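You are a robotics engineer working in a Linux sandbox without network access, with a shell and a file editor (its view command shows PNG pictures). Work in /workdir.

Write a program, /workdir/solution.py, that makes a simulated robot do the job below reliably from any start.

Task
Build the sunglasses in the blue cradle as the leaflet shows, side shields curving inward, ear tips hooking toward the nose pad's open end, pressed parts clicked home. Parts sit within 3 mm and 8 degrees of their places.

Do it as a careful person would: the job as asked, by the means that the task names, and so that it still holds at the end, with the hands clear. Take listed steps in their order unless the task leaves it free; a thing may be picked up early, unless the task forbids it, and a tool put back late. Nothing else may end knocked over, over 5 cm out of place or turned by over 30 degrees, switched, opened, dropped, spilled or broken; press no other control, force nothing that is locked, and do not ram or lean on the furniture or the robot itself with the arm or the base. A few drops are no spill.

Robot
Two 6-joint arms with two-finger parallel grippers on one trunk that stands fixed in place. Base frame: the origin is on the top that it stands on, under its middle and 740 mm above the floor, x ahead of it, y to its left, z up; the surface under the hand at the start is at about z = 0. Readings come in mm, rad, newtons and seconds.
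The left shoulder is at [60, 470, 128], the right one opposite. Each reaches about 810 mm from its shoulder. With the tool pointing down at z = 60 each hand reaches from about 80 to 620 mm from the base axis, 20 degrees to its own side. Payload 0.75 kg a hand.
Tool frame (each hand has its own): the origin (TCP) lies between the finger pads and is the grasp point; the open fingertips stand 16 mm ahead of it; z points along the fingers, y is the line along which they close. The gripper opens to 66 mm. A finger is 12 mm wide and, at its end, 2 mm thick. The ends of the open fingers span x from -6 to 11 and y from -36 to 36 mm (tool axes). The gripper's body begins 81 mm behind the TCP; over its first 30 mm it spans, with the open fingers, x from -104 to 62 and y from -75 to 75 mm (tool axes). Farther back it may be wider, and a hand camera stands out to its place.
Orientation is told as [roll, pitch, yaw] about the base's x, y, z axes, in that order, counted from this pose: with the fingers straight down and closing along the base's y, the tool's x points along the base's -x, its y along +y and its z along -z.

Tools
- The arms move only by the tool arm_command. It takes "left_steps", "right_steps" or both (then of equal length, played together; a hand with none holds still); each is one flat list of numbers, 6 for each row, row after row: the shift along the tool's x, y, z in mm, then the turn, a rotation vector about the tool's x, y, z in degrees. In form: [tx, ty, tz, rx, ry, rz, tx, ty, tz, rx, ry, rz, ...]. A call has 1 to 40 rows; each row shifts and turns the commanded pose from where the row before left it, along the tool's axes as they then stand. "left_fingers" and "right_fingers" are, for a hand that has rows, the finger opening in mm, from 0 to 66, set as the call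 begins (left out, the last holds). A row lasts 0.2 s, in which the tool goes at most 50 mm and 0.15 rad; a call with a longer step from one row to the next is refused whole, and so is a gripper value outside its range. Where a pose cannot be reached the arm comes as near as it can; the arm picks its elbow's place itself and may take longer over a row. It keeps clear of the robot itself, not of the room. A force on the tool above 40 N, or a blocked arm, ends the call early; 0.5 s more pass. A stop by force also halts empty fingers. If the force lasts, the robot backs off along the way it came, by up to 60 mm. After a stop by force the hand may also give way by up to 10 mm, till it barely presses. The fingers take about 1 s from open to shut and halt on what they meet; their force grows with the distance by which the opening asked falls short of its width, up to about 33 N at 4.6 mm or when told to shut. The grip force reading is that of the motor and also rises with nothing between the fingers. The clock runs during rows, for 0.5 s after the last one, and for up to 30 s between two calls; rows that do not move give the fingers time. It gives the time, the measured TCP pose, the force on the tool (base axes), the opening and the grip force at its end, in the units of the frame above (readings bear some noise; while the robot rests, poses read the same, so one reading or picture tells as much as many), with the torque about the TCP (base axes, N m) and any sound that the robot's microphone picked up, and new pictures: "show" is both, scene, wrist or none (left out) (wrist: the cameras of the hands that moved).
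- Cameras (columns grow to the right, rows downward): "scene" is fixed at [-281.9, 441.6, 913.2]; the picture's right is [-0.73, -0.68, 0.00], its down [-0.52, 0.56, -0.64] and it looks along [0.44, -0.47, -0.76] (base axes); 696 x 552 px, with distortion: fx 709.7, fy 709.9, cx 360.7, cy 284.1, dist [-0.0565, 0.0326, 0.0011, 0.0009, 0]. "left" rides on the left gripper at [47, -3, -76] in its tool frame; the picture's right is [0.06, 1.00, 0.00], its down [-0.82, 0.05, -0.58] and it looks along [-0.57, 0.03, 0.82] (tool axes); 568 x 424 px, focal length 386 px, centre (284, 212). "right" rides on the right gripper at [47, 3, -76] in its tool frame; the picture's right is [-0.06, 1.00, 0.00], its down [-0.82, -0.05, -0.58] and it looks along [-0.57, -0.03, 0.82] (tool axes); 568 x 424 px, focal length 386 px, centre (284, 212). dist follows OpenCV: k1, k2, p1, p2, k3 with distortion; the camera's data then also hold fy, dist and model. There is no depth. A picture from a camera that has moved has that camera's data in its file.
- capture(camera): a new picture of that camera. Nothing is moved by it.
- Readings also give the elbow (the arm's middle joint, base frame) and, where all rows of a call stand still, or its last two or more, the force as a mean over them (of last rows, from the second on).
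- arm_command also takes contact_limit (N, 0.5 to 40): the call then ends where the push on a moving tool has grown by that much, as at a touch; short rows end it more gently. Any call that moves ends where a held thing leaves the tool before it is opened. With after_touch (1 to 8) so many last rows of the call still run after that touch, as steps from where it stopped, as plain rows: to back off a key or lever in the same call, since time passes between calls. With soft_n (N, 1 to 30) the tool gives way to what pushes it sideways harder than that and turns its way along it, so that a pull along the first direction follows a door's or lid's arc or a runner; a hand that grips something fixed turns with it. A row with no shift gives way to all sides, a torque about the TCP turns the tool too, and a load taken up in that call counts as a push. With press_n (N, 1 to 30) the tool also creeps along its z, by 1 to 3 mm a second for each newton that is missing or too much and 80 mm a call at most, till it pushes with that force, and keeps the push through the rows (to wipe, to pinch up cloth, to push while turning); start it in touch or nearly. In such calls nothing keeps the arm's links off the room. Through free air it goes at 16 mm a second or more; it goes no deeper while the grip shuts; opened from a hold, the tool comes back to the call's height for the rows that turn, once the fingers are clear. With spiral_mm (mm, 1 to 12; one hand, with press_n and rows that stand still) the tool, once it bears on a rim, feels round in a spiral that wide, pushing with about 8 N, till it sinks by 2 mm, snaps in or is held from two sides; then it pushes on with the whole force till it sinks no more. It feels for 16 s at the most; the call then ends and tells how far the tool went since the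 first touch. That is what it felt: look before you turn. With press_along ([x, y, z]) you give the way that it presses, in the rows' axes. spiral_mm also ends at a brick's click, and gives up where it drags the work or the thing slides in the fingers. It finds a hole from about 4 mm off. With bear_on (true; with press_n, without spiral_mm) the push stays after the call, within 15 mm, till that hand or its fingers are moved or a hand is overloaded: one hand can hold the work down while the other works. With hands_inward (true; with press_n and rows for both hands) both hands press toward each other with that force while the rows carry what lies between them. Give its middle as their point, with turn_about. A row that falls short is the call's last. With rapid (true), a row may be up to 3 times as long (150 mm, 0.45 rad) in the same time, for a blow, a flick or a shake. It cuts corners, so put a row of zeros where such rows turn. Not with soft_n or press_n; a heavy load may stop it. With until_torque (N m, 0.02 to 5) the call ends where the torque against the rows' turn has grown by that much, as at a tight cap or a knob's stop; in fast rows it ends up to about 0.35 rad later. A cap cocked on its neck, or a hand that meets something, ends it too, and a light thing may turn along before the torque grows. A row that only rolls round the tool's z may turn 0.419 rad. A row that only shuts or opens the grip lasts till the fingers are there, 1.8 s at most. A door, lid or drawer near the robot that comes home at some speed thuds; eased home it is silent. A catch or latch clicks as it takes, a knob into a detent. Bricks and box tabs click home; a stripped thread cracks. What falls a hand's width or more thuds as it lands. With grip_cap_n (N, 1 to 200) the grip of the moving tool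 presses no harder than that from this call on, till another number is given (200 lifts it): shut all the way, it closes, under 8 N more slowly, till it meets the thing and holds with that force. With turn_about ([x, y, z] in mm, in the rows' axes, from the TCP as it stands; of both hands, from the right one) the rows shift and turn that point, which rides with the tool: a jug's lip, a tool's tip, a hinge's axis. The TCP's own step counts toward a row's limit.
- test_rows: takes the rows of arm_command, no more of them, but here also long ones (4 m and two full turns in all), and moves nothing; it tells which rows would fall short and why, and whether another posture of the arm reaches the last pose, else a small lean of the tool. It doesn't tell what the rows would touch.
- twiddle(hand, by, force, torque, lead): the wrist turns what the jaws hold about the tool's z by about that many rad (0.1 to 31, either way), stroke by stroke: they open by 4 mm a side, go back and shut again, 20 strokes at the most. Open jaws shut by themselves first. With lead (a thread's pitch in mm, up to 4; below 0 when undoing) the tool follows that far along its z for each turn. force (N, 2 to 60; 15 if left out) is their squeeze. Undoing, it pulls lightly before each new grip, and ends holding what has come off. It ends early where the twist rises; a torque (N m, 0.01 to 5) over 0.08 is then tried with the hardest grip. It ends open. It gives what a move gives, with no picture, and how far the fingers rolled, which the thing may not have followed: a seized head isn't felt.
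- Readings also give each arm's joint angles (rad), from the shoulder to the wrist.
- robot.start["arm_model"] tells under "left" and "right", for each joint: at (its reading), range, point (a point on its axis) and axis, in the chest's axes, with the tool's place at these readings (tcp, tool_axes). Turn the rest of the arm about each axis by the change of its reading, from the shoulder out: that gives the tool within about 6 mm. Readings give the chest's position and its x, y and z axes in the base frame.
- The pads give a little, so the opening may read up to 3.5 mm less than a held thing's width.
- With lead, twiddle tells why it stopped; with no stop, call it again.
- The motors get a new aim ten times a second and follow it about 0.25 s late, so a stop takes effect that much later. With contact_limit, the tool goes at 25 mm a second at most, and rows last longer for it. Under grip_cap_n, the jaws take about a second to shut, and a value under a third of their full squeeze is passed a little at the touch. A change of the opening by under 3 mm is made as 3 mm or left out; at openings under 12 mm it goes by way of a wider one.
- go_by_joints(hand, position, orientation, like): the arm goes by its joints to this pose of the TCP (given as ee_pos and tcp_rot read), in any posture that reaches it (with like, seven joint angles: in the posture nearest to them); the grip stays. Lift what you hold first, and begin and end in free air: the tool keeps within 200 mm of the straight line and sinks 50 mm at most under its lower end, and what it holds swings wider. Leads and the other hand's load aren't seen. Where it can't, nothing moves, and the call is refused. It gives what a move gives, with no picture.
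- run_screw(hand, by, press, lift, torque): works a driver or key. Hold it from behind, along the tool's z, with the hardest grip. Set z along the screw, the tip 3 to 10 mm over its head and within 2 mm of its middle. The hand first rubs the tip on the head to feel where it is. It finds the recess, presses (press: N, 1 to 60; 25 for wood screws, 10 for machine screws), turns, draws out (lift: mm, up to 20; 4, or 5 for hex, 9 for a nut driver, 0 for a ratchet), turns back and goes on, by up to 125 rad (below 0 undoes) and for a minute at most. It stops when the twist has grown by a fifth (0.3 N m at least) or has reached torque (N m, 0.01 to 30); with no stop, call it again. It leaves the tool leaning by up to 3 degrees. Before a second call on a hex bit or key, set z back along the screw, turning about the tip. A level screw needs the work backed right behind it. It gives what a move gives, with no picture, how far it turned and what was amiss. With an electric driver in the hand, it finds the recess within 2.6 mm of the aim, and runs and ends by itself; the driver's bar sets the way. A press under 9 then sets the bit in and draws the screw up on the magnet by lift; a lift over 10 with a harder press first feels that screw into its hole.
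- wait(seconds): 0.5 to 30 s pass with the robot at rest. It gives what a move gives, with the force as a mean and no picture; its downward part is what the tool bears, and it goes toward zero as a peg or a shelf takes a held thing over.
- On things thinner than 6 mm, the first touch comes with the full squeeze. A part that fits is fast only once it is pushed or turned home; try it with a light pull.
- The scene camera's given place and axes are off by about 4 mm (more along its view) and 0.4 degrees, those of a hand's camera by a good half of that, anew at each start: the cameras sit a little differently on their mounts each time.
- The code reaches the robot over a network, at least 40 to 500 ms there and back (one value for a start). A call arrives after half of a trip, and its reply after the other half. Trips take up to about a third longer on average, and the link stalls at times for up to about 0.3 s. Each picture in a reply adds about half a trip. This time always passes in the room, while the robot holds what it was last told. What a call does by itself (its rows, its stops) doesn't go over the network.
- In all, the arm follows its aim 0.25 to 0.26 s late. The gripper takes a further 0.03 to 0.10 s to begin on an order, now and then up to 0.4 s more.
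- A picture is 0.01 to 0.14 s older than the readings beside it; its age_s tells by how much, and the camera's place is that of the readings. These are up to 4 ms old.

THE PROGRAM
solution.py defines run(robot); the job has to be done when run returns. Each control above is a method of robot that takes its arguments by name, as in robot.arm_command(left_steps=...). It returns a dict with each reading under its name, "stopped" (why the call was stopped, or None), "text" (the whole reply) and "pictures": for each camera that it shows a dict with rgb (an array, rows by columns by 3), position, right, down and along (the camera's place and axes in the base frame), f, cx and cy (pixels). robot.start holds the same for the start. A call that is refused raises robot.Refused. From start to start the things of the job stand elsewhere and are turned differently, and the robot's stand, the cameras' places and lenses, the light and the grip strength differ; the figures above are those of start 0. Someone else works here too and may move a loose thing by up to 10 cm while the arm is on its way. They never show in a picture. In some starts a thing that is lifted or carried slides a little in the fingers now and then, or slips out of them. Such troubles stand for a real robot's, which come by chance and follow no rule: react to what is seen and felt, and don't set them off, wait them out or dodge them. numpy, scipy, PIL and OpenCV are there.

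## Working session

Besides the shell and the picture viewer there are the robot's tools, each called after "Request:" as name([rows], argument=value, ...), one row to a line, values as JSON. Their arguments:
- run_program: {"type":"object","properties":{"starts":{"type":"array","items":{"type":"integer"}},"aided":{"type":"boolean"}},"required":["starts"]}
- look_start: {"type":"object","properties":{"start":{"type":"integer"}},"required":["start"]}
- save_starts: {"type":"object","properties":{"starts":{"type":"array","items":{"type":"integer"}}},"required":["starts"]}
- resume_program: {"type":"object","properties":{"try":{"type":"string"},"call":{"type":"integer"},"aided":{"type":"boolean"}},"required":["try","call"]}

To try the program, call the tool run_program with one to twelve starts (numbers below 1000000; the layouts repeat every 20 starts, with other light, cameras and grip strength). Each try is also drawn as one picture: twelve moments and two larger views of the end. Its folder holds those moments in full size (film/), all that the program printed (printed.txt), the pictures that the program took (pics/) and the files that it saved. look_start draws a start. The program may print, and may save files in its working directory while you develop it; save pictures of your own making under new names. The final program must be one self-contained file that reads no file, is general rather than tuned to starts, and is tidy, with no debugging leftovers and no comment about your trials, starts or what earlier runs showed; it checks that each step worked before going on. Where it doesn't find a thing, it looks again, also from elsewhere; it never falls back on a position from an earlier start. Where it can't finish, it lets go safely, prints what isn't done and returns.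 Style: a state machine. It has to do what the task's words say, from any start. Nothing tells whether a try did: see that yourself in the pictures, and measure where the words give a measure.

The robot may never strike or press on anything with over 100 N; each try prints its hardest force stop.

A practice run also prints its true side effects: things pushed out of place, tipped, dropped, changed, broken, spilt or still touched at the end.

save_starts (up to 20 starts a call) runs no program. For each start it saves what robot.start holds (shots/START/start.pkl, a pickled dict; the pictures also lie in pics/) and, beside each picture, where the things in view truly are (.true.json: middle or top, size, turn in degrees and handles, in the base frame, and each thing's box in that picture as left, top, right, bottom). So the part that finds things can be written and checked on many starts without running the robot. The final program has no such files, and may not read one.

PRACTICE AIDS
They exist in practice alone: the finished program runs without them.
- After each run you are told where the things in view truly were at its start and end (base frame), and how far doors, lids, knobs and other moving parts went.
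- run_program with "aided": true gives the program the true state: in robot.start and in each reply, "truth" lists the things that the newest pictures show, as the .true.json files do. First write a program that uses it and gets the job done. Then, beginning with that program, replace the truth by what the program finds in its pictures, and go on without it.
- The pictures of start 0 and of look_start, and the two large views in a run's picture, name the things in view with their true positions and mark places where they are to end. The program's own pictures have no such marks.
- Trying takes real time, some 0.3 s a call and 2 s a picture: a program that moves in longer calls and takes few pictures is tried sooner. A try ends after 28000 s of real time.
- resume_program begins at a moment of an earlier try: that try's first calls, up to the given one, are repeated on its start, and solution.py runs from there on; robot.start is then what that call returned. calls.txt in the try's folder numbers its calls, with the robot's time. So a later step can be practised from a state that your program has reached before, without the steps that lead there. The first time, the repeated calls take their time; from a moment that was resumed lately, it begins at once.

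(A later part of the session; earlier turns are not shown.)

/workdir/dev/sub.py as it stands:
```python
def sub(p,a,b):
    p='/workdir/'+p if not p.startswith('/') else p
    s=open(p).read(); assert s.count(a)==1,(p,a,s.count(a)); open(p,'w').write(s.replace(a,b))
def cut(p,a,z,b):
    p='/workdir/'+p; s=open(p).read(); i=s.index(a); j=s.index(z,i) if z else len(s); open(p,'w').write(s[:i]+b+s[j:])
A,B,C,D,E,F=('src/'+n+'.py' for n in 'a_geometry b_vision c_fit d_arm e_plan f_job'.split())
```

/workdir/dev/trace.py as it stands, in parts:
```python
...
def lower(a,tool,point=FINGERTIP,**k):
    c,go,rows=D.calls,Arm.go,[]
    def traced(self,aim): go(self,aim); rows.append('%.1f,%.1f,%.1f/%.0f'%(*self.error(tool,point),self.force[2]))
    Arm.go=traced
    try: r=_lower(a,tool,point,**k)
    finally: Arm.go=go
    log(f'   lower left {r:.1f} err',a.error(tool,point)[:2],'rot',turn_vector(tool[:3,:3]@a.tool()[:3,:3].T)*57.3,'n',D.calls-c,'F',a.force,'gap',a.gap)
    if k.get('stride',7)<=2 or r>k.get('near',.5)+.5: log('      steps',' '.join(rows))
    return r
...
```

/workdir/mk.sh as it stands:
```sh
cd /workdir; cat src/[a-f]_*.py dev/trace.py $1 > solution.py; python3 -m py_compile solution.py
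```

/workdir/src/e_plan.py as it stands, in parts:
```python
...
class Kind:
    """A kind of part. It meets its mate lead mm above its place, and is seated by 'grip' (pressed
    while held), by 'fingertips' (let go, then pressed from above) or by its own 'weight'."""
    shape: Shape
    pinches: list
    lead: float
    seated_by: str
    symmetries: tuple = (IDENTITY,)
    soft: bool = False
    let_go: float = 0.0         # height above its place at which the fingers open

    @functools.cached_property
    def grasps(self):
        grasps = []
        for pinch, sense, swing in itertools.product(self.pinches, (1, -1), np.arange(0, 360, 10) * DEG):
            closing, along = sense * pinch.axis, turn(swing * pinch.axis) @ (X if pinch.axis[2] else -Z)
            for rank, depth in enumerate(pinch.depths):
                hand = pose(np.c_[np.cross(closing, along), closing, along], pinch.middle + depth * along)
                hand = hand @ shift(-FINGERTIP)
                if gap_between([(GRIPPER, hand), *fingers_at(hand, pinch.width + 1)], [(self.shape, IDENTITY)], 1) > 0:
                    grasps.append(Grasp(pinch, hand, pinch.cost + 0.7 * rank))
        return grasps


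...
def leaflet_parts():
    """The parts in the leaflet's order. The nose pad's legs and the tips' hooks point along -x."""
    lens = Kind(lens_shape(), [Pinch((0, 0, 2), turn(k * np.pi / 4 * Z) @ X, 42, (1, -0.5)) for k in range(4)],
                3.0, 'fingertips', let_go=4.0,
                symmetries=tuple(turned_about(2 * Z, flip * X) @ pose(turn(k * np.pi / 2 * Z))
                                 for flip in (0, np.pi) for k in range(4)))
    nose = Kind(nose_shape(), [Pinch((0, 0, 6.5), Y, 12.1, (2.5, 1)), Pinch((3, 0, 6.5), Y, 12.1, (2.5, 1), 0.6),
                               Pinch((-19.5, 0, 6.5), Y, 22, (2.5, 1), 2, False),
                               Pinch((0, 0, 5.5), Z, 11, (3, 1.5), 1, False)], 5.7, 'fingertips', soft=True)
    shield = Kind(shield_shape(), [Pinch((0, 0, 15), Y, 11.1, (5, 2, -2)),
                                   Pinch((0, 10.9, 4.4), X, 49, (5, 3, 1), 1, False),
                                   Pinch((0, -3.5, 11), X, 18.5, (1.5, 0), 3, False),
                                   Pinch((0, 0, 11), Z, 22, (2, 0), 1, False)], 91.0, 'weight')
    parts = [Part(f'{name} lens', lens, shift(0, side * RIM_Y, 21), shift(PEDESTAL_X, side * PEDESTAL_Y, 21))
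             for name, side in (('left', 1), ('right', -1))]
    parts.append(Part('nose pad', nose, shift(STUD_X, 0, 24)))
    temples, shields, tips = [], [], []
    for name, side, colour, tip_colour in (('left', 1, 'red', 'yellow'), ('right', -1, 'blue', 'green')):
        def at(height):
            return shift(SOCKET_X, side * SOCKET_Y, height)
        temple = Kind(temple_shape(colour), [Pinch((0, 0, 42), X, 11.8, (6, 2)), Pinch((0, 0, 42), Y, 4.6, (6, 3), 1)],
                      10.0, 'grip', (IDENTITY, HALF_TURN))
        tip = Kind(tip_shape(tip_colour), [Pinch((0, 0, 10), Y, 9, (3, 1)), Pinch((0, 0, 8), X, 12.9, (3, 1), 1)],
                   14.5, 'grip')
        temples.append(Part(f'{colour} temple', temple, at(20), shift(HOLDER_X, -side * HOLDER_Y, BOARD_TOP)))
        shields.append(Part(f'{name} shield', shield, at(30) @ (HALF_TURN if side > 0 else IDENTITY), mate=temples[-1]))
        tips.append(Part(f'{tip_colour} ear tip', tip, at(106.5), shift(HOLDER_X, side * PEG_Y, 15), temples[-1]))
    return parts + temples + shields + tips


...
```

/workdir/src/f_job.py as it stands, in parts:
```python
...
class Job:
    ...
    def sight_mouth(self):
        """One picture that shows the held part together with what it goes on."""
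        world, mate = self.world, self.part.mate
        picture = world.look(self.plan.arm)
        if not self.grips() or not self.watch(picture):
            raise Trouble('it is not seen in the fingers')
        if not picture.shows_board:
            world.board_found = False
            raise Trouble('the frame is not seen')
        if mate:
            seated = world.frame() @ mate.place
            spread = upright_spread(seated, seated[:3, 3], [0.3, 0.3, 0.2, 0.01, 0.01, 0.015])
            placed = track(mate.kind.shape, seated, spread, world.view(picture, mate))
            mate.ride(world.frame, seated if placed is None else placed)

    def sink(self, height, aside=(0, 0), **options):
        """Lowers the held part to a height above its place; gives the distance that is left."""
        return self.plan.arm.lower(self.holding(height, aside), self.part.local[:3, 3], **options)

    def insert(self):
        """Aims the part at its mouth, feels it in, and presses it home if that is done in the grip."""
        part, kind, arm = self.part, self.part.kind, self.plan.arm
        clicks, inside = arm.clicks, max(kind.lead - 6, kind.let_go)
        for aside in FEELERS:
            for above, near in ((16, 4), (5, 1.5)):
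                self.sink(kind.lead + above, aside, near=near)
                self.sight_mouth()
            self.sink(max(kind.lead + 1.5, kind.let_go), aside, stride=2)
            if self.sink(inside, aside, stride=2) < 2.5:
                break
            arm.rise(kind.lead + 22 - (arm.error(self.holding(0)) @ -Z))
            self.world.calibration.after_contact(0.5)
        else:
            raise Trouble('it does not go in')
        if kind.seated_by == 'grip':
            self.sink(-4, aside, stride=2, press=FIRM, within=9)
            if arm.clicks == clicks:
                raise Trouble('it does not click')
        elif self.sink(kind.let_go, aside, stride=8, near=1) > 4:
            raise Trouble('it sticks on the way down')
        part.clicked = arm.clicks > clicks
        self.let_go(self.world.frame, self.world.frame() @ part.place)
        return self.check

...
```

```bash
cd /workdir; cp -r src /tmp/src_031; for s in 0 21 23 24; do L=runs/031_start$s/log.txt; grep '^==' $L | sed -n '1p;$p' | cut -c1-100; tail -1 $L; done; L=runs/031_start0/log.txt; n=$(grep -n 'pick \[left shield' $L | tail -1 | cut -d: -f1); tail -n +$n $L | cut -c1-300 | grep -v travel
```

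```text
== survey [left lens] t=0 call=0 cpu=0 wall=14:23:26
== finish [green ear tip] t=874 call=618 cpu=47 wall=14:42:16
end t 877.4 calls 619 pics 76 cpu 47
== survey [left lens] t=0 call=0 cpu=0 wall=14:23:25
== finish [green ear tip] t=990 call=609 cpu=47 wall=14:43:35
end t 994.0 calls 610 pics 76 cpu 47
== survey [left lens] t=0 call=0 cpu=0 wall=14:23:26
== finish [green ear tip] t=816 call=662 cpu=57 wall=14:41:44
end t 819.3 calls 663 pics 82 cpu 57
== survey [left lens] t=0 call=0 cpu=0 wall=14:23:26
== finish [green ear tip] t=847 call=627 cpu=46 wall=14:41:37
end t 850.5 calls 628 pics 76 cpu 46
== pick [left shield] t=545 call=370 cpu=32 wall=14:34:24
 grip 27.1 -> 27.7
 lower left 0.7 err [-0.36 0.05] rot [-0.45 -0.38 0.12] n 0 F [-6.2 10.4 1.1] gap 27.7
 pic 51 L True [(0, 0.74, 133), (24, 0.88, 116)] board [193.15 -27.26] 0.4 frame [-0.05 0.55 -0.56]
 track black moved [-0.2 -0.26 0.05] [0.22 -0.17 -0.25] at [66.97 95.96 8.72] out 0.81/0.81 filled 0.97
 lower left 2.4 err [-0.63 -0.91] rot [0.21 0.1 -0.49] n 3 F [2.4 -3.5 5.7] gap 27.7
 pic 52 L True [(0, 0.77, 84)] board [193.26 -27.2 ] 0.5 frame [-0.17 0.63 -0.61]
 track black moved [-0.07 0.08 0.15] [0.28 -0.02 0.12] at [66.94 96.09 8.89] out 0.88/0.89 filled 0.98
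 lower left -0.4 err [0.22 -0.74] rot [-0.11 0.06 -0.31] n 4 F [-4.9 6.2 1. ] gap 27.7
 grip 0 -> 10.1
== lift [left shield] t=565 call=383 cpu=33 wall=14:34:44
 pic 53 L True [(0, 0.64, 73), (24, 0.76, 71), (50, 0.83, 71)] board [193.48 -27.77] 0.6 frame [-0.27 0.67 -0.61]
 track black moved [-0.08 -0.29 0.84] [-1.39 0.23 0.56] at [67.23 96.23 9.2 ] out 0.78/0.81 filled 0.96
 rise 50 n 6 worst [0.58 0.67] gap 10.1
 pic 54 L True [(0, 0.76, 136)] board [193.74 -27.22] 0.6 frame [-0.34 0.52 -0.73]
 track black moved [0.25 0.22 -0.62] [1.36 -0.49 0.06] at [67.62 95.68 56.59] out 0.97/1.00 filled 0.97
== carry [left shield] t=575 call=391 cpu=34 wall=14:34:58
== insert [left shield] t=581 call=393 cpu=34 wall=14:35:06
 lower left 2.3 err [-0.19 1.01] rot [-0.67 -0.13 -0.23] n 1 F [9.8 -19.4 3.7] gap 10.1
 pic 55 L True [(0, 0.9, 311)] board [193.69 -26.63] 0.4 frame [0.04 0.35 -0.44]
 track black moved [-0.03 0.21 -0.29] [0.84 0.58 -0.14] at [3.59 64.06 138.97] out 0.86/0.97 filled 0.99
 track red NONE moved [0. 0. 0.] [0. 0. 0.] at [4. 66. 20.] out 0.07/0.07 filled 1.00
 lower left 0.4 err [-0.32 -0.9 ] rot [0.51 0.04 0.25] n 6 F [4.5 -9.8 4.5] gap 10.1
 pic 56 L True [(0, 0.88, 296)] board [193.76 -26.66] 0.4 frame [0.08 0.32 -0.44]
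 track black moved [-0.03 0.21 -0.31] [0.86 0.51 -0.16] at [4.24 67.2 126.32] out 0.82/0.93 filled 0.99
 track red NONE moved [0. 0. 0.] [0. 0. 0.] at [4. 66. 20.] out 0.00/0.00 filled 1.00
 lower left -1.7 err [0.02 0.05] rot [0.92 0.43 0.02] n 4 F [3.4 -7.1 4.8] gap 10.1
 steps -0.4,-0.9,-3.5/2 -0.9,0.3,-2.9/4 -1.0,0.5,-1.3/5 0.0,0.0,1.7/5
 lower left -0.9 err [0.44 -0.86] rot [1.03 0.35 0.15] n 4 F [2.5 -5.8 5.2] gap 10.1
 steps -0.2,0.4,-5.4/4 0.2,-0.1,-3.4/4 0.2,0.2,-2.2/5 0.4,-0.9,0.9/5
 lower left 1.0 err [0.95 0.14] rot [0.49 0.17 0.2 ] n 12 F [2. -3.6 5. ] gap 10.1
 grip 27.1 -> 26.9
 rise 110 n 10 worst [1.69 1.64] gap 26.9
== check [left shield] t=627 call=433 cpu=36 wall=14:36:15
 pic 57 L True [(0, 0.91, 342)] board [193.95 -26.1 ] 0.5 frame [0.71 0.14 0.05]
 track black moved [0.46 0.04 0.34] [-1.1 0.12 -0.93] at [4.49 65.83 30.28] out 0.95/0.95 filled 0.95
== choose [left shield] t=628 call=434 cpu=36 wall=14:36:17
 plan right pinch [0. 1. 0.] 11.1 tilt 10>10 cost 6.3 
== pick [right shield] t=632 call=435 cpu=37 wall=14:36:21
 grip 27.1 -> 27.7
 lower left 0.4 err [-1.02 0.92] rot [0.38 0.07 0.4 ] n 0 F [3.4 17.6 -0.4] gap 27.7
 pic 58 R True [(0, 0.96, 56)] board [193.3 -26.16] 0.5 frame [0.75 0.14 0.04]
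 track black moved [0.23 0.15 0.28] [-0.02 -0.21 0.16] at [-61.75 67.94 8.65] out 0.95/0.97 filled 1.00
 lower left 3.0 err [1.02 -0.15] rot [-0.38 -0.21 0. ] n 6 F [0.6 1. 4.7] gap 27.7
 pic 59 R True [(0, 0.82, 71)] board [193.07 -26.34] 0.4 frame [0.75 0.15 0.04]
 track black moved [0.21 -0.16 0.56] [-0.42 0.06 0.13] at [-61.56 67.7 9.18] out 0.96/0.97 filled 1.00
 lower left -1.0 err [-0.11 0.45] rot [-0.11 0.11 -0.07] n 5 F [-0.2 -1.8 4.4] gap 27.7
 grip 0 -> 10.1
== lift [right shield] t=661 call=452 cpu=37 wall=14:36:49
 pic 60 R True [(0, 0.82, 62)] board [193.14 -26.25] 0.4 frame [0.75 0.14 0.04]
 track black moved [0.13 -0.04 0.8 ] [-0.32 -0.19 -0.75] at [-61.49 67.23 9.67] out 0.84/0.86 filled 1.00
 rise 70 n 8 worst [0.82 1.8 ] gap 10.1
 pic 61 R True [(0, 0.96, 28)] board [193.03 -26.39] 0.5 frame [0.75 0.14 0.04]
 track black moved [0.02 -0.06 0.11] [0.02 0.1 0.24] at [-62.27 68.15 82.22] out 0.82/0.90 filled 1.00
== carry [right shield] t=673 call=462 cpu=38 wall=14:37:09
== insert [right shield] t=681 call=464 cpu=38 wall=14:37:18
 lower left 2.9 err [-0.36 0.99] rot [0.2 -0.17 0.14] n 2 F [2.5 9.6 2.1] gap 10.1
 pic 62 R True [(0, 0.96, 319)] board [193.86 -26.53] 0.6 frame [0.44 0.6 -0.01]
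 track black moved [-0.14 0.02 0.18] [0.06 0.15 0.35] at [3.45 -66.83 139.66] out 0.84/0.85 filled 0.99
 track blue moved [-0.51 -0.1 0.05] [0.3 -0.36 -0.18] at [3.8 -65.84 20.06] out 0.63/0.89 filled 1.00
 lower left 1.5 err [-0.51 1.25] rot [-0.67 0.04 0.44] n 3 F [1.8 4.2 3.2] gap 10.1
 pic 63 R True [(0, 0.95, 314)] board [194.12 -26.57] 0.6 frame [0.37 0.62 -0.01]
 track black moved [-0.12 0.01 0.17] [0.04 0.19 0.37] at [3.54 -67.52 127.17] out 0.82/0.84 filled 0.99
 track blue moved [-1.92 -0.12 -0. ] [0.4 -1.63 -0.28] at [3.52 -65.76 20.02] out 0.56/0.79 filled 1.00
 lower left -0.5 err [-0.06 -0.24] rot [-0.99 0.35 0.64] n 5 F [0.8 0.9 5.1] gap 10.1
 steps -2.0,0.3,-3.7/4 -0.1,-0.3,-2.5/5 -0.1,-0.2,-1.0/5 -0.1,-0.2,-0.8/3 -0.1,-0.2,0.5/5
 lower left 0.5 err [0.94 0.21] rot [-0.92 0.37 0.62] n 3 F [-0.3 0.9 4.5] gap 10.1
 steps 0.1,0.1,-4.4/4 0.6,-0.4,-3.2/5 0.9,0.2,-0.5/4
 lower left 0.2 err [-0.14 -0.18] rot [-0.28 0.24 0.45] n 12 F [-0.7 0.8 5.8] gap 10.1
 grip 27.1 -> 26.9
 rise 110 n 10 worst [1.24 2.12] gap 26.9
== check [right shield] t=725 call=502 cpu=40 wall=14:38:16
 pic 64 R True [(0, 0.98, 329)] board [194.65 -26.62] 0.6 frame [0.25 0.62 0.18]
 track black moved [-0.03 -0.14 1.06] [-0.4 -0.27 -0.2 ] at [4. -66.22 31.08] out 0.93/1.00 filled 0.88
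== choose [right shield] t=726 call=503 cpu=40 wall=14:38:18
 plan left pinch [0. 1. 0.] 9 tilt 10>10 cost 4.5 
== pick [yellow ear tip] t=730 call=504 cpu=40 wall=14:38:21
 grip 25 -> 24.2
 lower left 3.6 err [-0.91 4.33] rot [0.33 0.23 -0.13] n 0 F [1.1 -0.4 6.6] gap 24.2
 pic 65 L True [(0, 0.91, 128)] board [194.77 -26.97] 0.5 frame [0.25 0.64 0.17]
 track yellow moved [-0.12 -0.09 -0.02] [-0.22 0.11 1.08] at [35.19 204.23 14.57] out 0.55/0.55 filled 1.00
 lower left 4.0 err [0.01 -0.24] rot [0.25 0.2 0.08] n 5 F [1. -2.6 5.9] gap 24.2
 pic 66 L True [(0, 0.86, 124)] board [194.47 -27.23] 0.6 frame [0.27 0.66 0.16]
 track yellow moved [-0.05 0.05 0.19] [0.53 -0.18 -1.4 ] at [35.17 204.3 14.79] out 0.52/0.54 filled 1.00
 lower left 0.3 err [0.53 -0.3 ] rot [-0.36 -0.27 0.32] n 4 F [-1.6 0.7 4.2] gap 24.2
 grip 0 -> 8.2
== lift [yellow ear tip] t=752 call=519 cpu=41 wall=14:38:46
 pic 67 L True [(0, 0.86, 78)] board [194.39 -27.26] 0.6 frame [0.28 0.66 0.16]
 track yellow moved [-0.95 -0.09 0.35] [0.57 -1.19 -0.01] at [34.66 204.66 15.68] out 0.50/0.50 filled 1.00
 track yellow moved [-1.41 -0.16 1.03] [0.68 -1.4 -0.14] at [34.28 204.62 16.39] out 0.51/0.51 filled 1.00
 rise 40 n 5 worst [0.62 0.51] gap 8.2
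 pic 68 L True [(0, 0.85, 157)] board [194.57 -26.95] 0.5 frame [0.27 0.66 0.16]
 track yellow moved [-0.04 -0. 0.45] [0.02 -0.46 -0.14] at [33.92 203.89 55.95] out 0.71/0.71 filled 0.99
 track yellow moved [-0.02 -0. 0.69] [0.05 -0.86 -0.12] at [34.12 203.91 56.25] out 0.71/0.71 filled 0.99
== carry [yellow ear tip] t=760 call=526 cpu=42 wall=14:39:04
== insert [yellow ear tip] t=764 call=528 cpu=42 wall=14:39:10
 lower left 3.5 err [0.47 1.4 ] rot [-0.39 -0.15 -0.07] n 1 F [2. -9.6 4.1] gap 8.2
 pic 69 L True [(0, 0.95, 348)] board [194.99 -26.91] 0.6 frame [0.44 0.2 0.16]
 track yellow moved [-0.15 0.02 0.38] [-0.12 -0.16 -0.09] at [1.86 64.65 139.21] out 0.78/0.78 filled 1.00
 track yellow moved [-0.44 -0.03 0.85] [-0.06 -0.29 -0.14] at [1.62 64.62 139.69] out 0.78/0.82 filled 0.99
 track red moved [0.39 0.58 0.04] [0.24 0.5 -0.8 ] at [3.95 66.8 20.05] out 0.96/0.98 filled 1.00
 lower left -0.6 err [1.38 -1.45] rot [-0.34 -0.78 0.27] n 2 F [1.8 -12.5 3.7] gap 8.2
 pic 70 L True [(0, 0.94, 324)] board [195.1 -26.94] 0.6 frame [0.35 0.15 0.12]
 track yellow moved [-0.06 0.03 0.19] [-0.12 -0.2 -0.26] at [3.91 67.82 124.64] out 0.80/0.80 filled 1.00
 track yellow moved [0.01 0.05 0.1 ] [-0.17 -0.16 -0.21] at [3.96 67.81 124.54] out 0.80/0.80 filled 1.00
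 track red moved [-0. 0.55 0.04] [0.22 0.09 -2. ] at [3.93 66.75 20.04] out 0.96/1.00 filled 1.00
 lower left 0.2 err [-0.55 2.04] rot [0.51 -0.26 0.33] n 7 F [0.7 -4.7 5.4] gap 8.2
 steps 0.2,-1.7,-2.0/1 0.2,-1.7,-2.0/-0 -0.1,-1.0,-2.1/-0 -0.2,-0.5,-1.9/1 -0.5,0.5,-1.8/2 -0.7,1.6,-1.1/4 -0.5,2.0,-0.2/5
 lower left -0.3 err [0.36 -0.36] rot [0.39 -0.26 0.44] n 4 F [2.3 -8.7 5.2] gap 8.2
 steps -0.3,1.7,-5.4/7 0.3,-0.3,-2.3/6 0.2,-0.0,-1.5/7 0.4,-0.4,0.3/5
 reply ['heard: snap']
 lower left 3.7 err [-0.3 0.4] rot [0.91 0.26 0.47] n 9 F [1.8 -10.1 12.8] gap 8.2
 steps 0.2,0.3,-11.8/6 0.3,0.5,-10.7/7 0.3,0.2,-9.0/9 0.2,0.3,-8.8/10 0.2,-0.0,-8.7/11 0.0,-1.2,-7.8/9 0.0,-1.2,-7.4/15 0.4,-2.1,-3.7/12 -0.3,0.4,-3.7/13
 grip 25 -> 25.4
 rise 70 n 8 worst [1.42 3.14] gap 25.4
== check [yellow ear tip] t=802 call=562 cpu=44 wall=14:40:27
== choose [yellow ear tip] t=802 call=562 cpu=44 wall=14:40:27
 plan right pinch [0. 1. 0.] 9 tilt 10>10 cost 4.2 
== pick [green ear tip] t=806 call=563 cpu=44 wall=14:40:31
 grip 25 -> 24.2
 lower left -1.8 err [-0.68 0.6 ] rot [0.7 -0.05 0.28] n 0 F [0.7 1.1 5.2] gap 24.2
 pic 71 R True [(0, 0.95, 128)] board [193.75 -27.19] 0.5 frame [0.36 0.15 0.12]
 track green moved [-0.07 0.22 0.06] [0.04 -0.5 -0.57] at [34.36 -205.07 14.73] out 0.90/0.90 filled 1.00
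 lower left 2.1 err [-0.2 0.17] rot [0.53 0.18 0.6 ] n 5 F [-0.4 -0.1 5.5] gap 24.2
 pic 72 R True [(0, 0.89, 118)] board [193.31 -26.87] 0.5 frame [0.36 0.15 0.12]
 track green moved [-0.19 0.13 0.39] [-0.17 0.08 0.28] at [34.14 -204.96 15.1 ] out 0.84/0.84 filled 1.00
 lower left -0.1 err [-0.12 -0.19] rot [0.03 0.21 0.33] n 5 F [0.2 0.6 4.2] gap 24.2
 grip 0 -> 8.2
== lift [green ear tip] t=828 call=579 cpu=45 wall=14:40:56
 pic 73 R True [(0, 0.9, 70)] board [193.22 -26.9 ] 0.6 frame [0.36 0.15 0.12]
 track green moved [-0.38 0.01 0.25] [0.13 0.04 -0.4 ] at [33.49 -205.38 15.57] out 0.90/0.92 filled 1.00
 rise 40 n 5 worst [1. 2.76] gap 8.2
 pic 74 R True [(0, 0.92, 158)] board [193.22 -27.02] 0.5 frame [0.36 0.15 0.12]
 track green moved [-0.03 -0.03 0.02] [0.03 -0.1 0.05] at [32.8 -202.18 53.93] out 0.98/0.98 filled 1.00
== carry [green ear tip] t=836 call=586 cpu=45 wall=14:41:13
== insert [green ear tip] t=840 call=588 cpu=45 wall=14:41:19
 lower left 0.5 err [0.59 -0.52] rot [0.51 -0.33 0.24] n 2 F [1. 6. 3.4] gap 8.2
 pic 75 R True [(0, 0.94, 343)] board [194.04 -26.8 ] 0.4 frame [-0.03 0.6 -0.74]
 track green moved [0.03 -0.04 -0.03] [0.05 0.04 0.22] at [-0.22 -66.88 136.35] out 0.94/0.98 filled 1.00
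 track blue moved [-1.23 0.1 0.02] [0.17 -1.07 -0.19] at [3.71 -65.75 20.03] out 0.57/0.98 filled 1.00
 lower left 0.5 err [-0.23 -0.22] rot [-0.11 0.21 0.04] n 3 F [0.4 0.4 4.8] gap 8.2
 pic 76 R True [(0, 0.94, 330)] board [194.23 -26.69] 0.4 frame [-0.1 0.63 -0.74]
 track green moved [0.01 -0.04 -0.02] [0.05 -0.01 0.27] at [1.83 -66.11 126.01] out 0.96/0.98 filled 1.00
 track blue moved [-0.52 -0.26 0.01] [-0.05 -0.47 1.11] at [3.9 -66.3 20.01] out 1.00/1.00 filled 1.00
 lower left 0.1 err [1.54 0.07] rot [0.09 0.33 -0.11] n 2 F [-0.8 -2.7 4. ] gap 8.2
 steps 1.4,0.3,-1.4/4 1.5,0.1,-0.1/4
 lower left 0.3 err [-1.54 0.32] rot [-0.2 0.59 -0.06] n 4 F [0.9 6.3 7.7] gap 8.2
 steps 0.5,-0.6,-5.7/5 -0.9,-0.3,-3.4/5 -1.2,-0.3,-2.2/6 -1.5,0.3,-0.3/8
 reply ['heard: snap']
 lower left 3.4 err [-0.43 -0.14] rot [-0.31 0.52 -0.21] n 8 F [-0.6 -4.6 9.2] gap 8.2
 steps -0.3,0.8,-11.1/5 -0.8,0.1,-10.4/6 -0.7,0.0,-9.9/5 -0.8,-0.3,-9.4/11 -0.9,-0.5,-8.7/13 -0.6,-0.6,-7.4/14 0.0,0.9,-3.5/12 -0.4,-0.1,-3.4/9
 grip 25 -> 25.4
 rise 70 n 8 worst [1.13 1.75] gap 25.4
== check [green ear tip] t=874 call=618 cpu=47 wall=14:42:16
== choose [green ear tip] t=874 call=618 cpu=47 wall=14:42:16
== finish [green ear tip] t=874 call=618 cpu=47 wall=14:42:16
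!! The sunglasses are built.
end t 877.4 calls 619 pics 76 cpu 47
```

View /workdir/runs/031_start0/film.png

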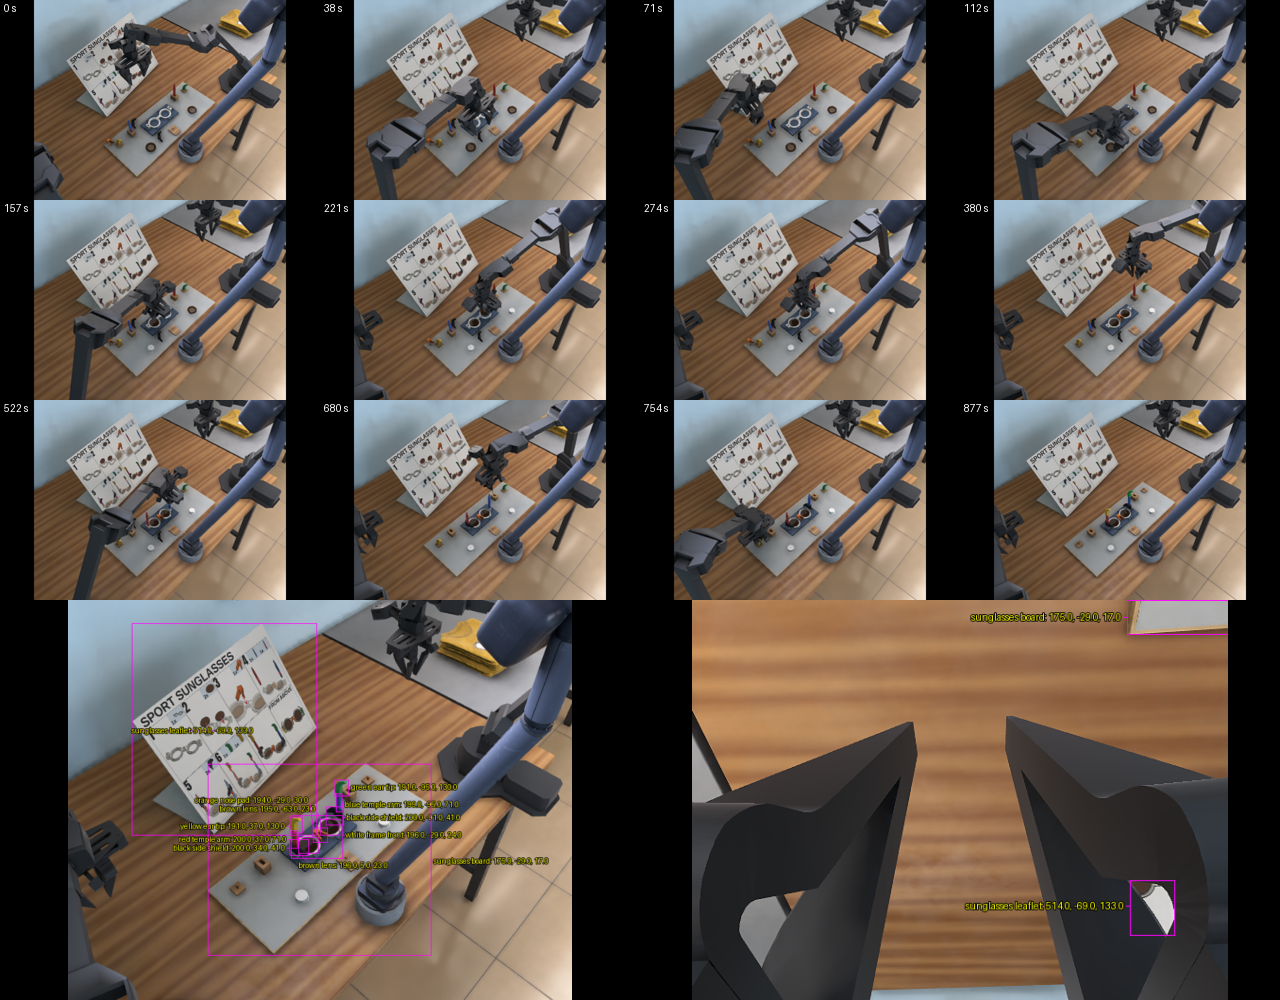

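```bash
cd /workdir; L=runs/031_start23/log.txt; n=$(grep -n 'pick \[right shield' $L | tail -1 | cut -d: -f1); m=$(grep -n 'pick \[yellow' $L | tail -1 | cut -d: -f1); sed -n "$((n-1)),${m}p" $L | cut -c1-420 | grep -v travel; for s in 0 21 23 24; do grep -h -A1 -E 'reply' runs/031_start$s/log.txt | grep -v '^--' | paste - - | cut -c1-150; done
```

```text
 plan right pinch [0. 1. 0.] 11.1 tilt 10>10 cost 7.1 
== pick [right shield] t=571 call=435 cpu=43 wall=14:34:59
 grip 27.1 -> 27.7
 lower left 0.5 err [-0.96 -1.94] rot [0.58 -0.26 -0.38] n 0 F [-3.2 -6.3 0.2] gap 27.7
 pic 60 R True [(0, 0.9, 336)] board [197.33 -28.63] 0.1 frame [0.65 0.04 0.12]
 track black moved [0.12 -0.15 0.12] [-0.36 0.12 -0.3 ] at [4.19 -121.36 8.91] out 0.95/0.95 filled 1.00
 lower left 3.6 err [1.17 0.27] rot [-0.07 -0.19 -0.13] n 4 F [-0.1 1.5 5.3] gap 27.7
 pic 61 R True [(0, 0.84, 233)] board [197.35 -28.61] 0.1 frame [0.58 0.14 0.07]
 track black moved [-0.13 -0.02 0.16] [0.23 0.16 0.08] at [4.2 -121.43 9.07] out 0.91/0.91 filled 1.00
 lower left -1.6 err [-0.24 0.8 ] rot [0.13 0.15 -0.2 ] n 6 F [-0.2 0.7 4.8] gap 27.7
 grip 0 -> 9.9
== lift [right shield] t=592 call=451 cpu=44 wall=14:35:26
 pic 62 R True [(0, 0.72, 126), (24, 0.72, 126), (50, 0.73, 128)] board [197.35 -28.55] 0.1 frame [0.57 0.08 0.14]
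 track black moved [-0.31 -0.06 0.23] [-0.78 1.55 -0.09] at [3.28 -121.64 9.1 ] out 0.78/0.88 filled 1.00
 rise 60 n 7 worst [1.22 0.76] gap 9.9
 pic 63 R True [(0, 0.84, 193)] board [197.53 -29.07] 0.1 frame [0.2 0.21 0.64]
 track black moved [0.07 0.02 -0.04] [0.18 -0.18 0.01] at [3.34 -120.34 70.94] out 0.92/0.97 filled 0.99
== carry [right shield] t=601 call=460 cpu=46 wall=14:35:44
== insert [right shield] t=610 call=462 cpu=46 wall=14:35:54
 lower left 2.3 err [0.35 -0.16] rot [0.38 -0.15 -0.01] n 2 F [0.1 1.2 4.6] gap 9.9
 pic 64 R True [(0, 0.96, 302)] board [197.53 -29.57] 0.1 frame [0.06 0.24 0.71]
 track black moved [0.06 -0.09 -0.15] [-0.36 -0.08 -0. ] at [3.64 -64.57 138.88] out 0.91/0.97 filled 1.00
 track blue NONE moved [0. 0. 0.] [0. 0. 0.] at [4. -66. 20.] out 0.00/0.00 filled 0.98
 lower left -0.7 err [0.74 0.72] rot [0.42 -0.02 -0.38] n 3 F [-0.5 1.2 3.8] gap 9.9
 pic 65 R True [(0, 0.97, 281)] board [197.57 -29.64] 0.1 frame [0. 0.29 0.75]
 track black moved [0.04 -0.08 -0.04] [-0.45 -0.06 0.14] at [3.54 -66.81 124.51] out 0.93/0.96 filled 1.00
 track blue NONE moved [0. 0. 0.] [0. 0. 0.] at [4. -66. 20.] out 0.00/0.00 filled 0.75
 lower left -0.0 err [0.07 -0.11] rot [0.7 0.02 -0.41] n 3 F [-1. -1.2 3.1] gap 9.9
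 steps 0.4,1.0,-1.7/3 0.2,0.6,-0.7/1 0.1,-0.1,0.0/3
 lower left -2.0 err [0.13 0.68] rot [0.92 -0.04 -0.41] n 4 F [2.2 4.2 2.9] gap 9.9
 steps -0.3,-0.9,-5.8/4 -0.9,-1.6,-4.6/4 -0.4,-0.6,-0.6/4 0.1,0.7,2.0/3
 lower left 72.6 err [0.21 1.2 ] rot [0.02 -0.18 -0.22] n 3 F [-4.4 -6.9 -4.3] gap 9.9
 steps -0.2,1.0,-76.1/8 -0.5,-0.6,-76.0/18 0.2,1.2,-72.6/-4
!! right shield: it sticks on the way down
== recover [right shield] t=625 call=479 cpu=47 wall=14:36:19
 rise 50 n 5 worst [1.09 1.76] gap 9.9
== carry [right shield] t=630 call=484 cpu=47 wall=14:36:26
== insert [right shield] t=632 call=486 cpu=47 wall=14:36:28
 lower left 2.5 err [-0.28 -0.14] rot [0.35 -0.19 -0.08] n 2 F [1. 2.6 4.9] gap 9.9
 pic 66 R True [(0, 0.97, 304)] board [197.6 -29.77] 0.1 frame [-0.02 0.19 0.75]
 track black moved [0.07 -0.1 -0.18] [-0.52 -0.09 -0.02] at [4.22 -65.42 139.36] out 0.91/1.00 filled 1.00
 track blue NONE moved [0. 0. 0.] [0. 0. 0.] at [4. -66. 20.] out 0.00/0.00 filled 0.83
 lower left -0.4 err [0.32 0.51] rot [0.33 -0.15 -0.01] n 3 F [0.4 2.3 4.5] gap 9.9
 pic 67 R True [(0, 0.97, 281)] board [197.65 -29.82] 0.1 frame [-0.03 0.13 0.74]
 track black moved [0.03 -0.09 -0.05] [-0.54 -0.07 0.16] at [3.6 -66.55 125.49] out 0.93/1.00 filled 1.00
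 track blue NONE moved [0. 0. 0.] [0. 0. 0.] at [4. -66. 20.] out 0.00/0.00 filled 0.68
 lower left -0.1 err [-0.85 -0.8 ] rot [0.24 0.05 -0.19] n 3 F [0.1 1.4 6. ] gap 9.9
 steps 0.5,0.6,-2.7/4 -0.3,-0.5,-1.1/4 -0.9,-0.8,0.1/6
 lower left 0.1 err [0.13 0.86] rot [0.41 -0.07 -0.3 ] n 4 F [1.6 1.6 3.8] gap 9.9
 steps -0.2,-0.1,-4.0/4 -0.2,-0.0,-3.1/6 -0.2,0.4,-1.3/4 0.1,0.9,-0.1/4
 lower left 0.6 err [0.86 -0.5 ] rot [-0.16 0.15 -0.38] n 12 F [-0.9 0.8 4.4] gap 9.9
 grip 27.1 -> 27.1
 rise 110 n 9 worst [1.13 2.06] gap 27.1
== check [right shield] t=668 call=522 cpu=49 wall=14:37:22
 pic 68 R True [(0, 0.99, 293)] board [198.14 -30.14] 0.0 frame [-0.18 -0.07 0.72]
 track black moved [-0.05 -0.4 0.16] [-0.59 0.24 -0.02] at [3.89 -66.52 30.2 ] out 0.92/0.92 filled 0.98
== choose [right shield] t=669 call=523 cpu=49 wall=14:37:24
 plan left pinch [0. 1. 0.] 9 tilt 10>10 cost 4.6 
== pick [yellow ear tip] t=672 call=524 cpu=50 wall=14:37:27
 reply ['heard: snap']	 lower left 5.0 err [-0.25 -0.45] rot [0.64 0.23 -0.24] n 9 F [-0.4 8.1 2.6] gap 0.0
 reply ['heard: snap']	 lower left 4.3 err [-0.47 0.05] rot [0.26 0.31 0.59] n 9 F [-0.6 -5.2 7. ] gap 0.0
 reply ['heard: snap']	 lower left 5.2 err [0.33 -0.05] rot [0.58 0.29 -0.08] n 7 F [2.6 -5.2 5.9] gap 0.0
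 reply ['heard: snap']	 lower left 3.5 err [-0. -1.24] rot [-0.64 -0.07 0.47] n 7 F [-1.2 -8.2 4.2] gap 10.9
 reply ['heard: snap']	 lower left 5.0 err [0.11 1.36] rot [2.61 0.17 0.07] n 8 F [-3. 14.1 5.7] gap 10.9
 reply ['heard: snap']	 lower left 3.7 err [-0.3 0.4] rot [0.91 0.26 0.47] n 9 F [1.8 -10.1 12.8] gap 8.2
 reply ['heard: snap']	 lower left 3.4 err [-0.43 -0.14] rot [-0.31 0.52 -0.21] n 8 F [-0.6 -4.6 9.2] gap 8.2
 reply ['heard: snap']	 lower left 4.6 err [-0.01 -0.06] rot [0.42 0.21 0.19] n 9 F [-0.2 3.8 6.6] gap 0.0
 reply ['heard: snap']	 lower left 4.2 err [0.16 -0.14] rot [0.14 -0.1 -0.17] n 8 F [0.7 2.6 8.3] gap 0.0
 reply ['heard: snap']	 lower left 5.1 err [-0.45 0.45] rot [0.2 -0.21 0.06] n 8 F [-2.7 8. 4.9] gap 0.0
 reply ['heard: snap']	 lower left 5.0 err [-0.33 -0.39] rot [-0.81 0.43 0.42] n 8 F [4.2 16. 10.5] gap 10.8
 reply ['heard: snap']	 lower left 4.0 err [-0.43 1.37] rot [-0.2 0.22 1.72] n 11 F [2.5 -5.5 7.7] gap 10.8
 reply ['heard: snap']	 lower left 4.0 err [-0.75 0.57] rot [0.44 -0.25 0.17] n 7 F [2.4 -8.7 10.6] gap 7.9
 reply ['heard: snap']	 lower left 3.5 err [-0.39 -1.56] rot [-0.87 0.33 -0.34] n 6 F [0.8 6.2 14.2] gap 8.3
 reply ['heard: snap']	 lower left 4.3 err [0.06 -0.56] rot [-0.11 0.18 -0.05] n 9 F [-2. 10. 3.2] gap 0.0
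 reply ['heard: snap']	 lower left 4.1 err [0.22 0.01] rot [-0.27 0.15 -0.45] n 7 F [-4.2 -7.8 5. ] gap 0.0
 reply ['heard: snap']	 lower left 5.1 err [0.37 1.2 ] rot [0.74 0.34 0.18] n 8 F [1.3 -0.2 7.6] gap 0.0
 reply ['heard: snap']	 lower left 4.0 err [0.17 -0.57] rot [-0.33 0.1 0.23] n 7 F [-2.2 -5.8 3.2] gap 10.8
 reply ['heard: snap']	 lower left 4.7 err [-0.68 0.91] rot [0.73 -0.33 1.17] n 13 F [1.3 -7.7 9.3] gap 10.8
 reply ['heard: snap']	 lower left 3.4 err [0.23 0.91] rot [1.13 0.49 0.17] n 7 F [1.1 -8.3 11.3] gap 7.9
 reply ['heard: snap']	 lower left 3.5 err [0.01 0.09] rot [-0.51 0.32 0.13] n 7 F [-1.6 -5.4 6.5] gap 8.1
 reply ['heard: snap']	 lower left 4.2 err [0.57 -0.84] rot [-0.19 -0.1 0.41] n 7 F [-0.5 0.6 9.3] gap 0.0
 reply ['heard: snap']	 lower left 4.3 err [0.21 0.48] rot [-0.03 -0.22 -0.24] n 7 F [-0.2 -0.6 7.1] gap 0.0
 reply ['heard: snap']	 lower left 5.2 err [0.05 -0.24] rot [-0.28 0.05 -0.11] n 8 F [0.5 0. 7.5] gap 0.0
 reply ['heard: snap']	 lower left 4.0 err [-0.21 -0.24] rot [-0.25 0.23 -0.1 ] n 10 F [-2.6 -11.2 0.2] gap 10.9
 reply ['heard: snap']	 lower left 4.4 err [-0.33 0.42] rot [2.2 0.46 1.02] n 15 F [-3.9 14.6 1.9] gap 10.9
 reply ['heard: snap']	 lower left 3.4 err [-0.16 0.42] rot [0.65 0.31 0.42] n 9 F [-0.8 1.4 7.9] gap 8.2
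 reply ['heard: snap']	 lower left 3.3 err [-0.59 -0.39] rot [-0.28 0.35 -0.37] n 6 F [2.6 8. 11.4] gap 8.2
```

```bash
cd /workdir && PYTHONPATH=dev python3 - <<'EOF'
from sub import *
sub(E,'''    """A kind of part. It meets its mate lead mm above its place, and is seated by 'grip' (pressed
    while held), by 'fingertips' (let go, then pressed from above) or by its own 'weight'."""
    shape: Shape
    pinches: list
    lead: float
''','''    """A kind of part. It is seated by 'grip' (pressed while held), by 'fingertips' (let go, then
    pressed from above) or by its own 'weight'."""
    shape: Shape
    pinches: list
    lead: float                 # height above its place at which it meets its mate
    entered: float              # height from which its mate guides it
''')
sub(E,"3.0, 'fingertips', let_go=4.0","3.0, 4.0, 'fingertips', let_go=4.0")
sub(E,"5.7, 'fingertips'","5.7, 0.0, 'fingertips'")
sub(E,"91.0, 'weight'","91.0, 70.0, 'weight'")
sub(E,"10.0, 'grip'","10.0, 4.0, 'grip'")
sub(E,"14.5, 'grip'","14.5, 8.5, 'grip'")
sub(F,"        clicks, inside = arm.clicks, max(kind.lead - 6, kind.let_go)\n","        clicks = arm.clicks\n")
sub(F,"self.sink(inside, aside, stride=2) < 2.5","self.sink(kind.entered, aside, stride=2.5) < 2.5")
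sub(F,"[0.3, 0.3, 0.2, 0.01, 0.01, 0.015]","[0.3, 0.3, 0.2, 0.006, 0.006, 0.01]")
sub('dev/trace.py',"k.get('stride',7)<=2 ","k.get('stride',7)<=2.5 ")
EOF
sh mk.sh
```

```text
(no output)
```

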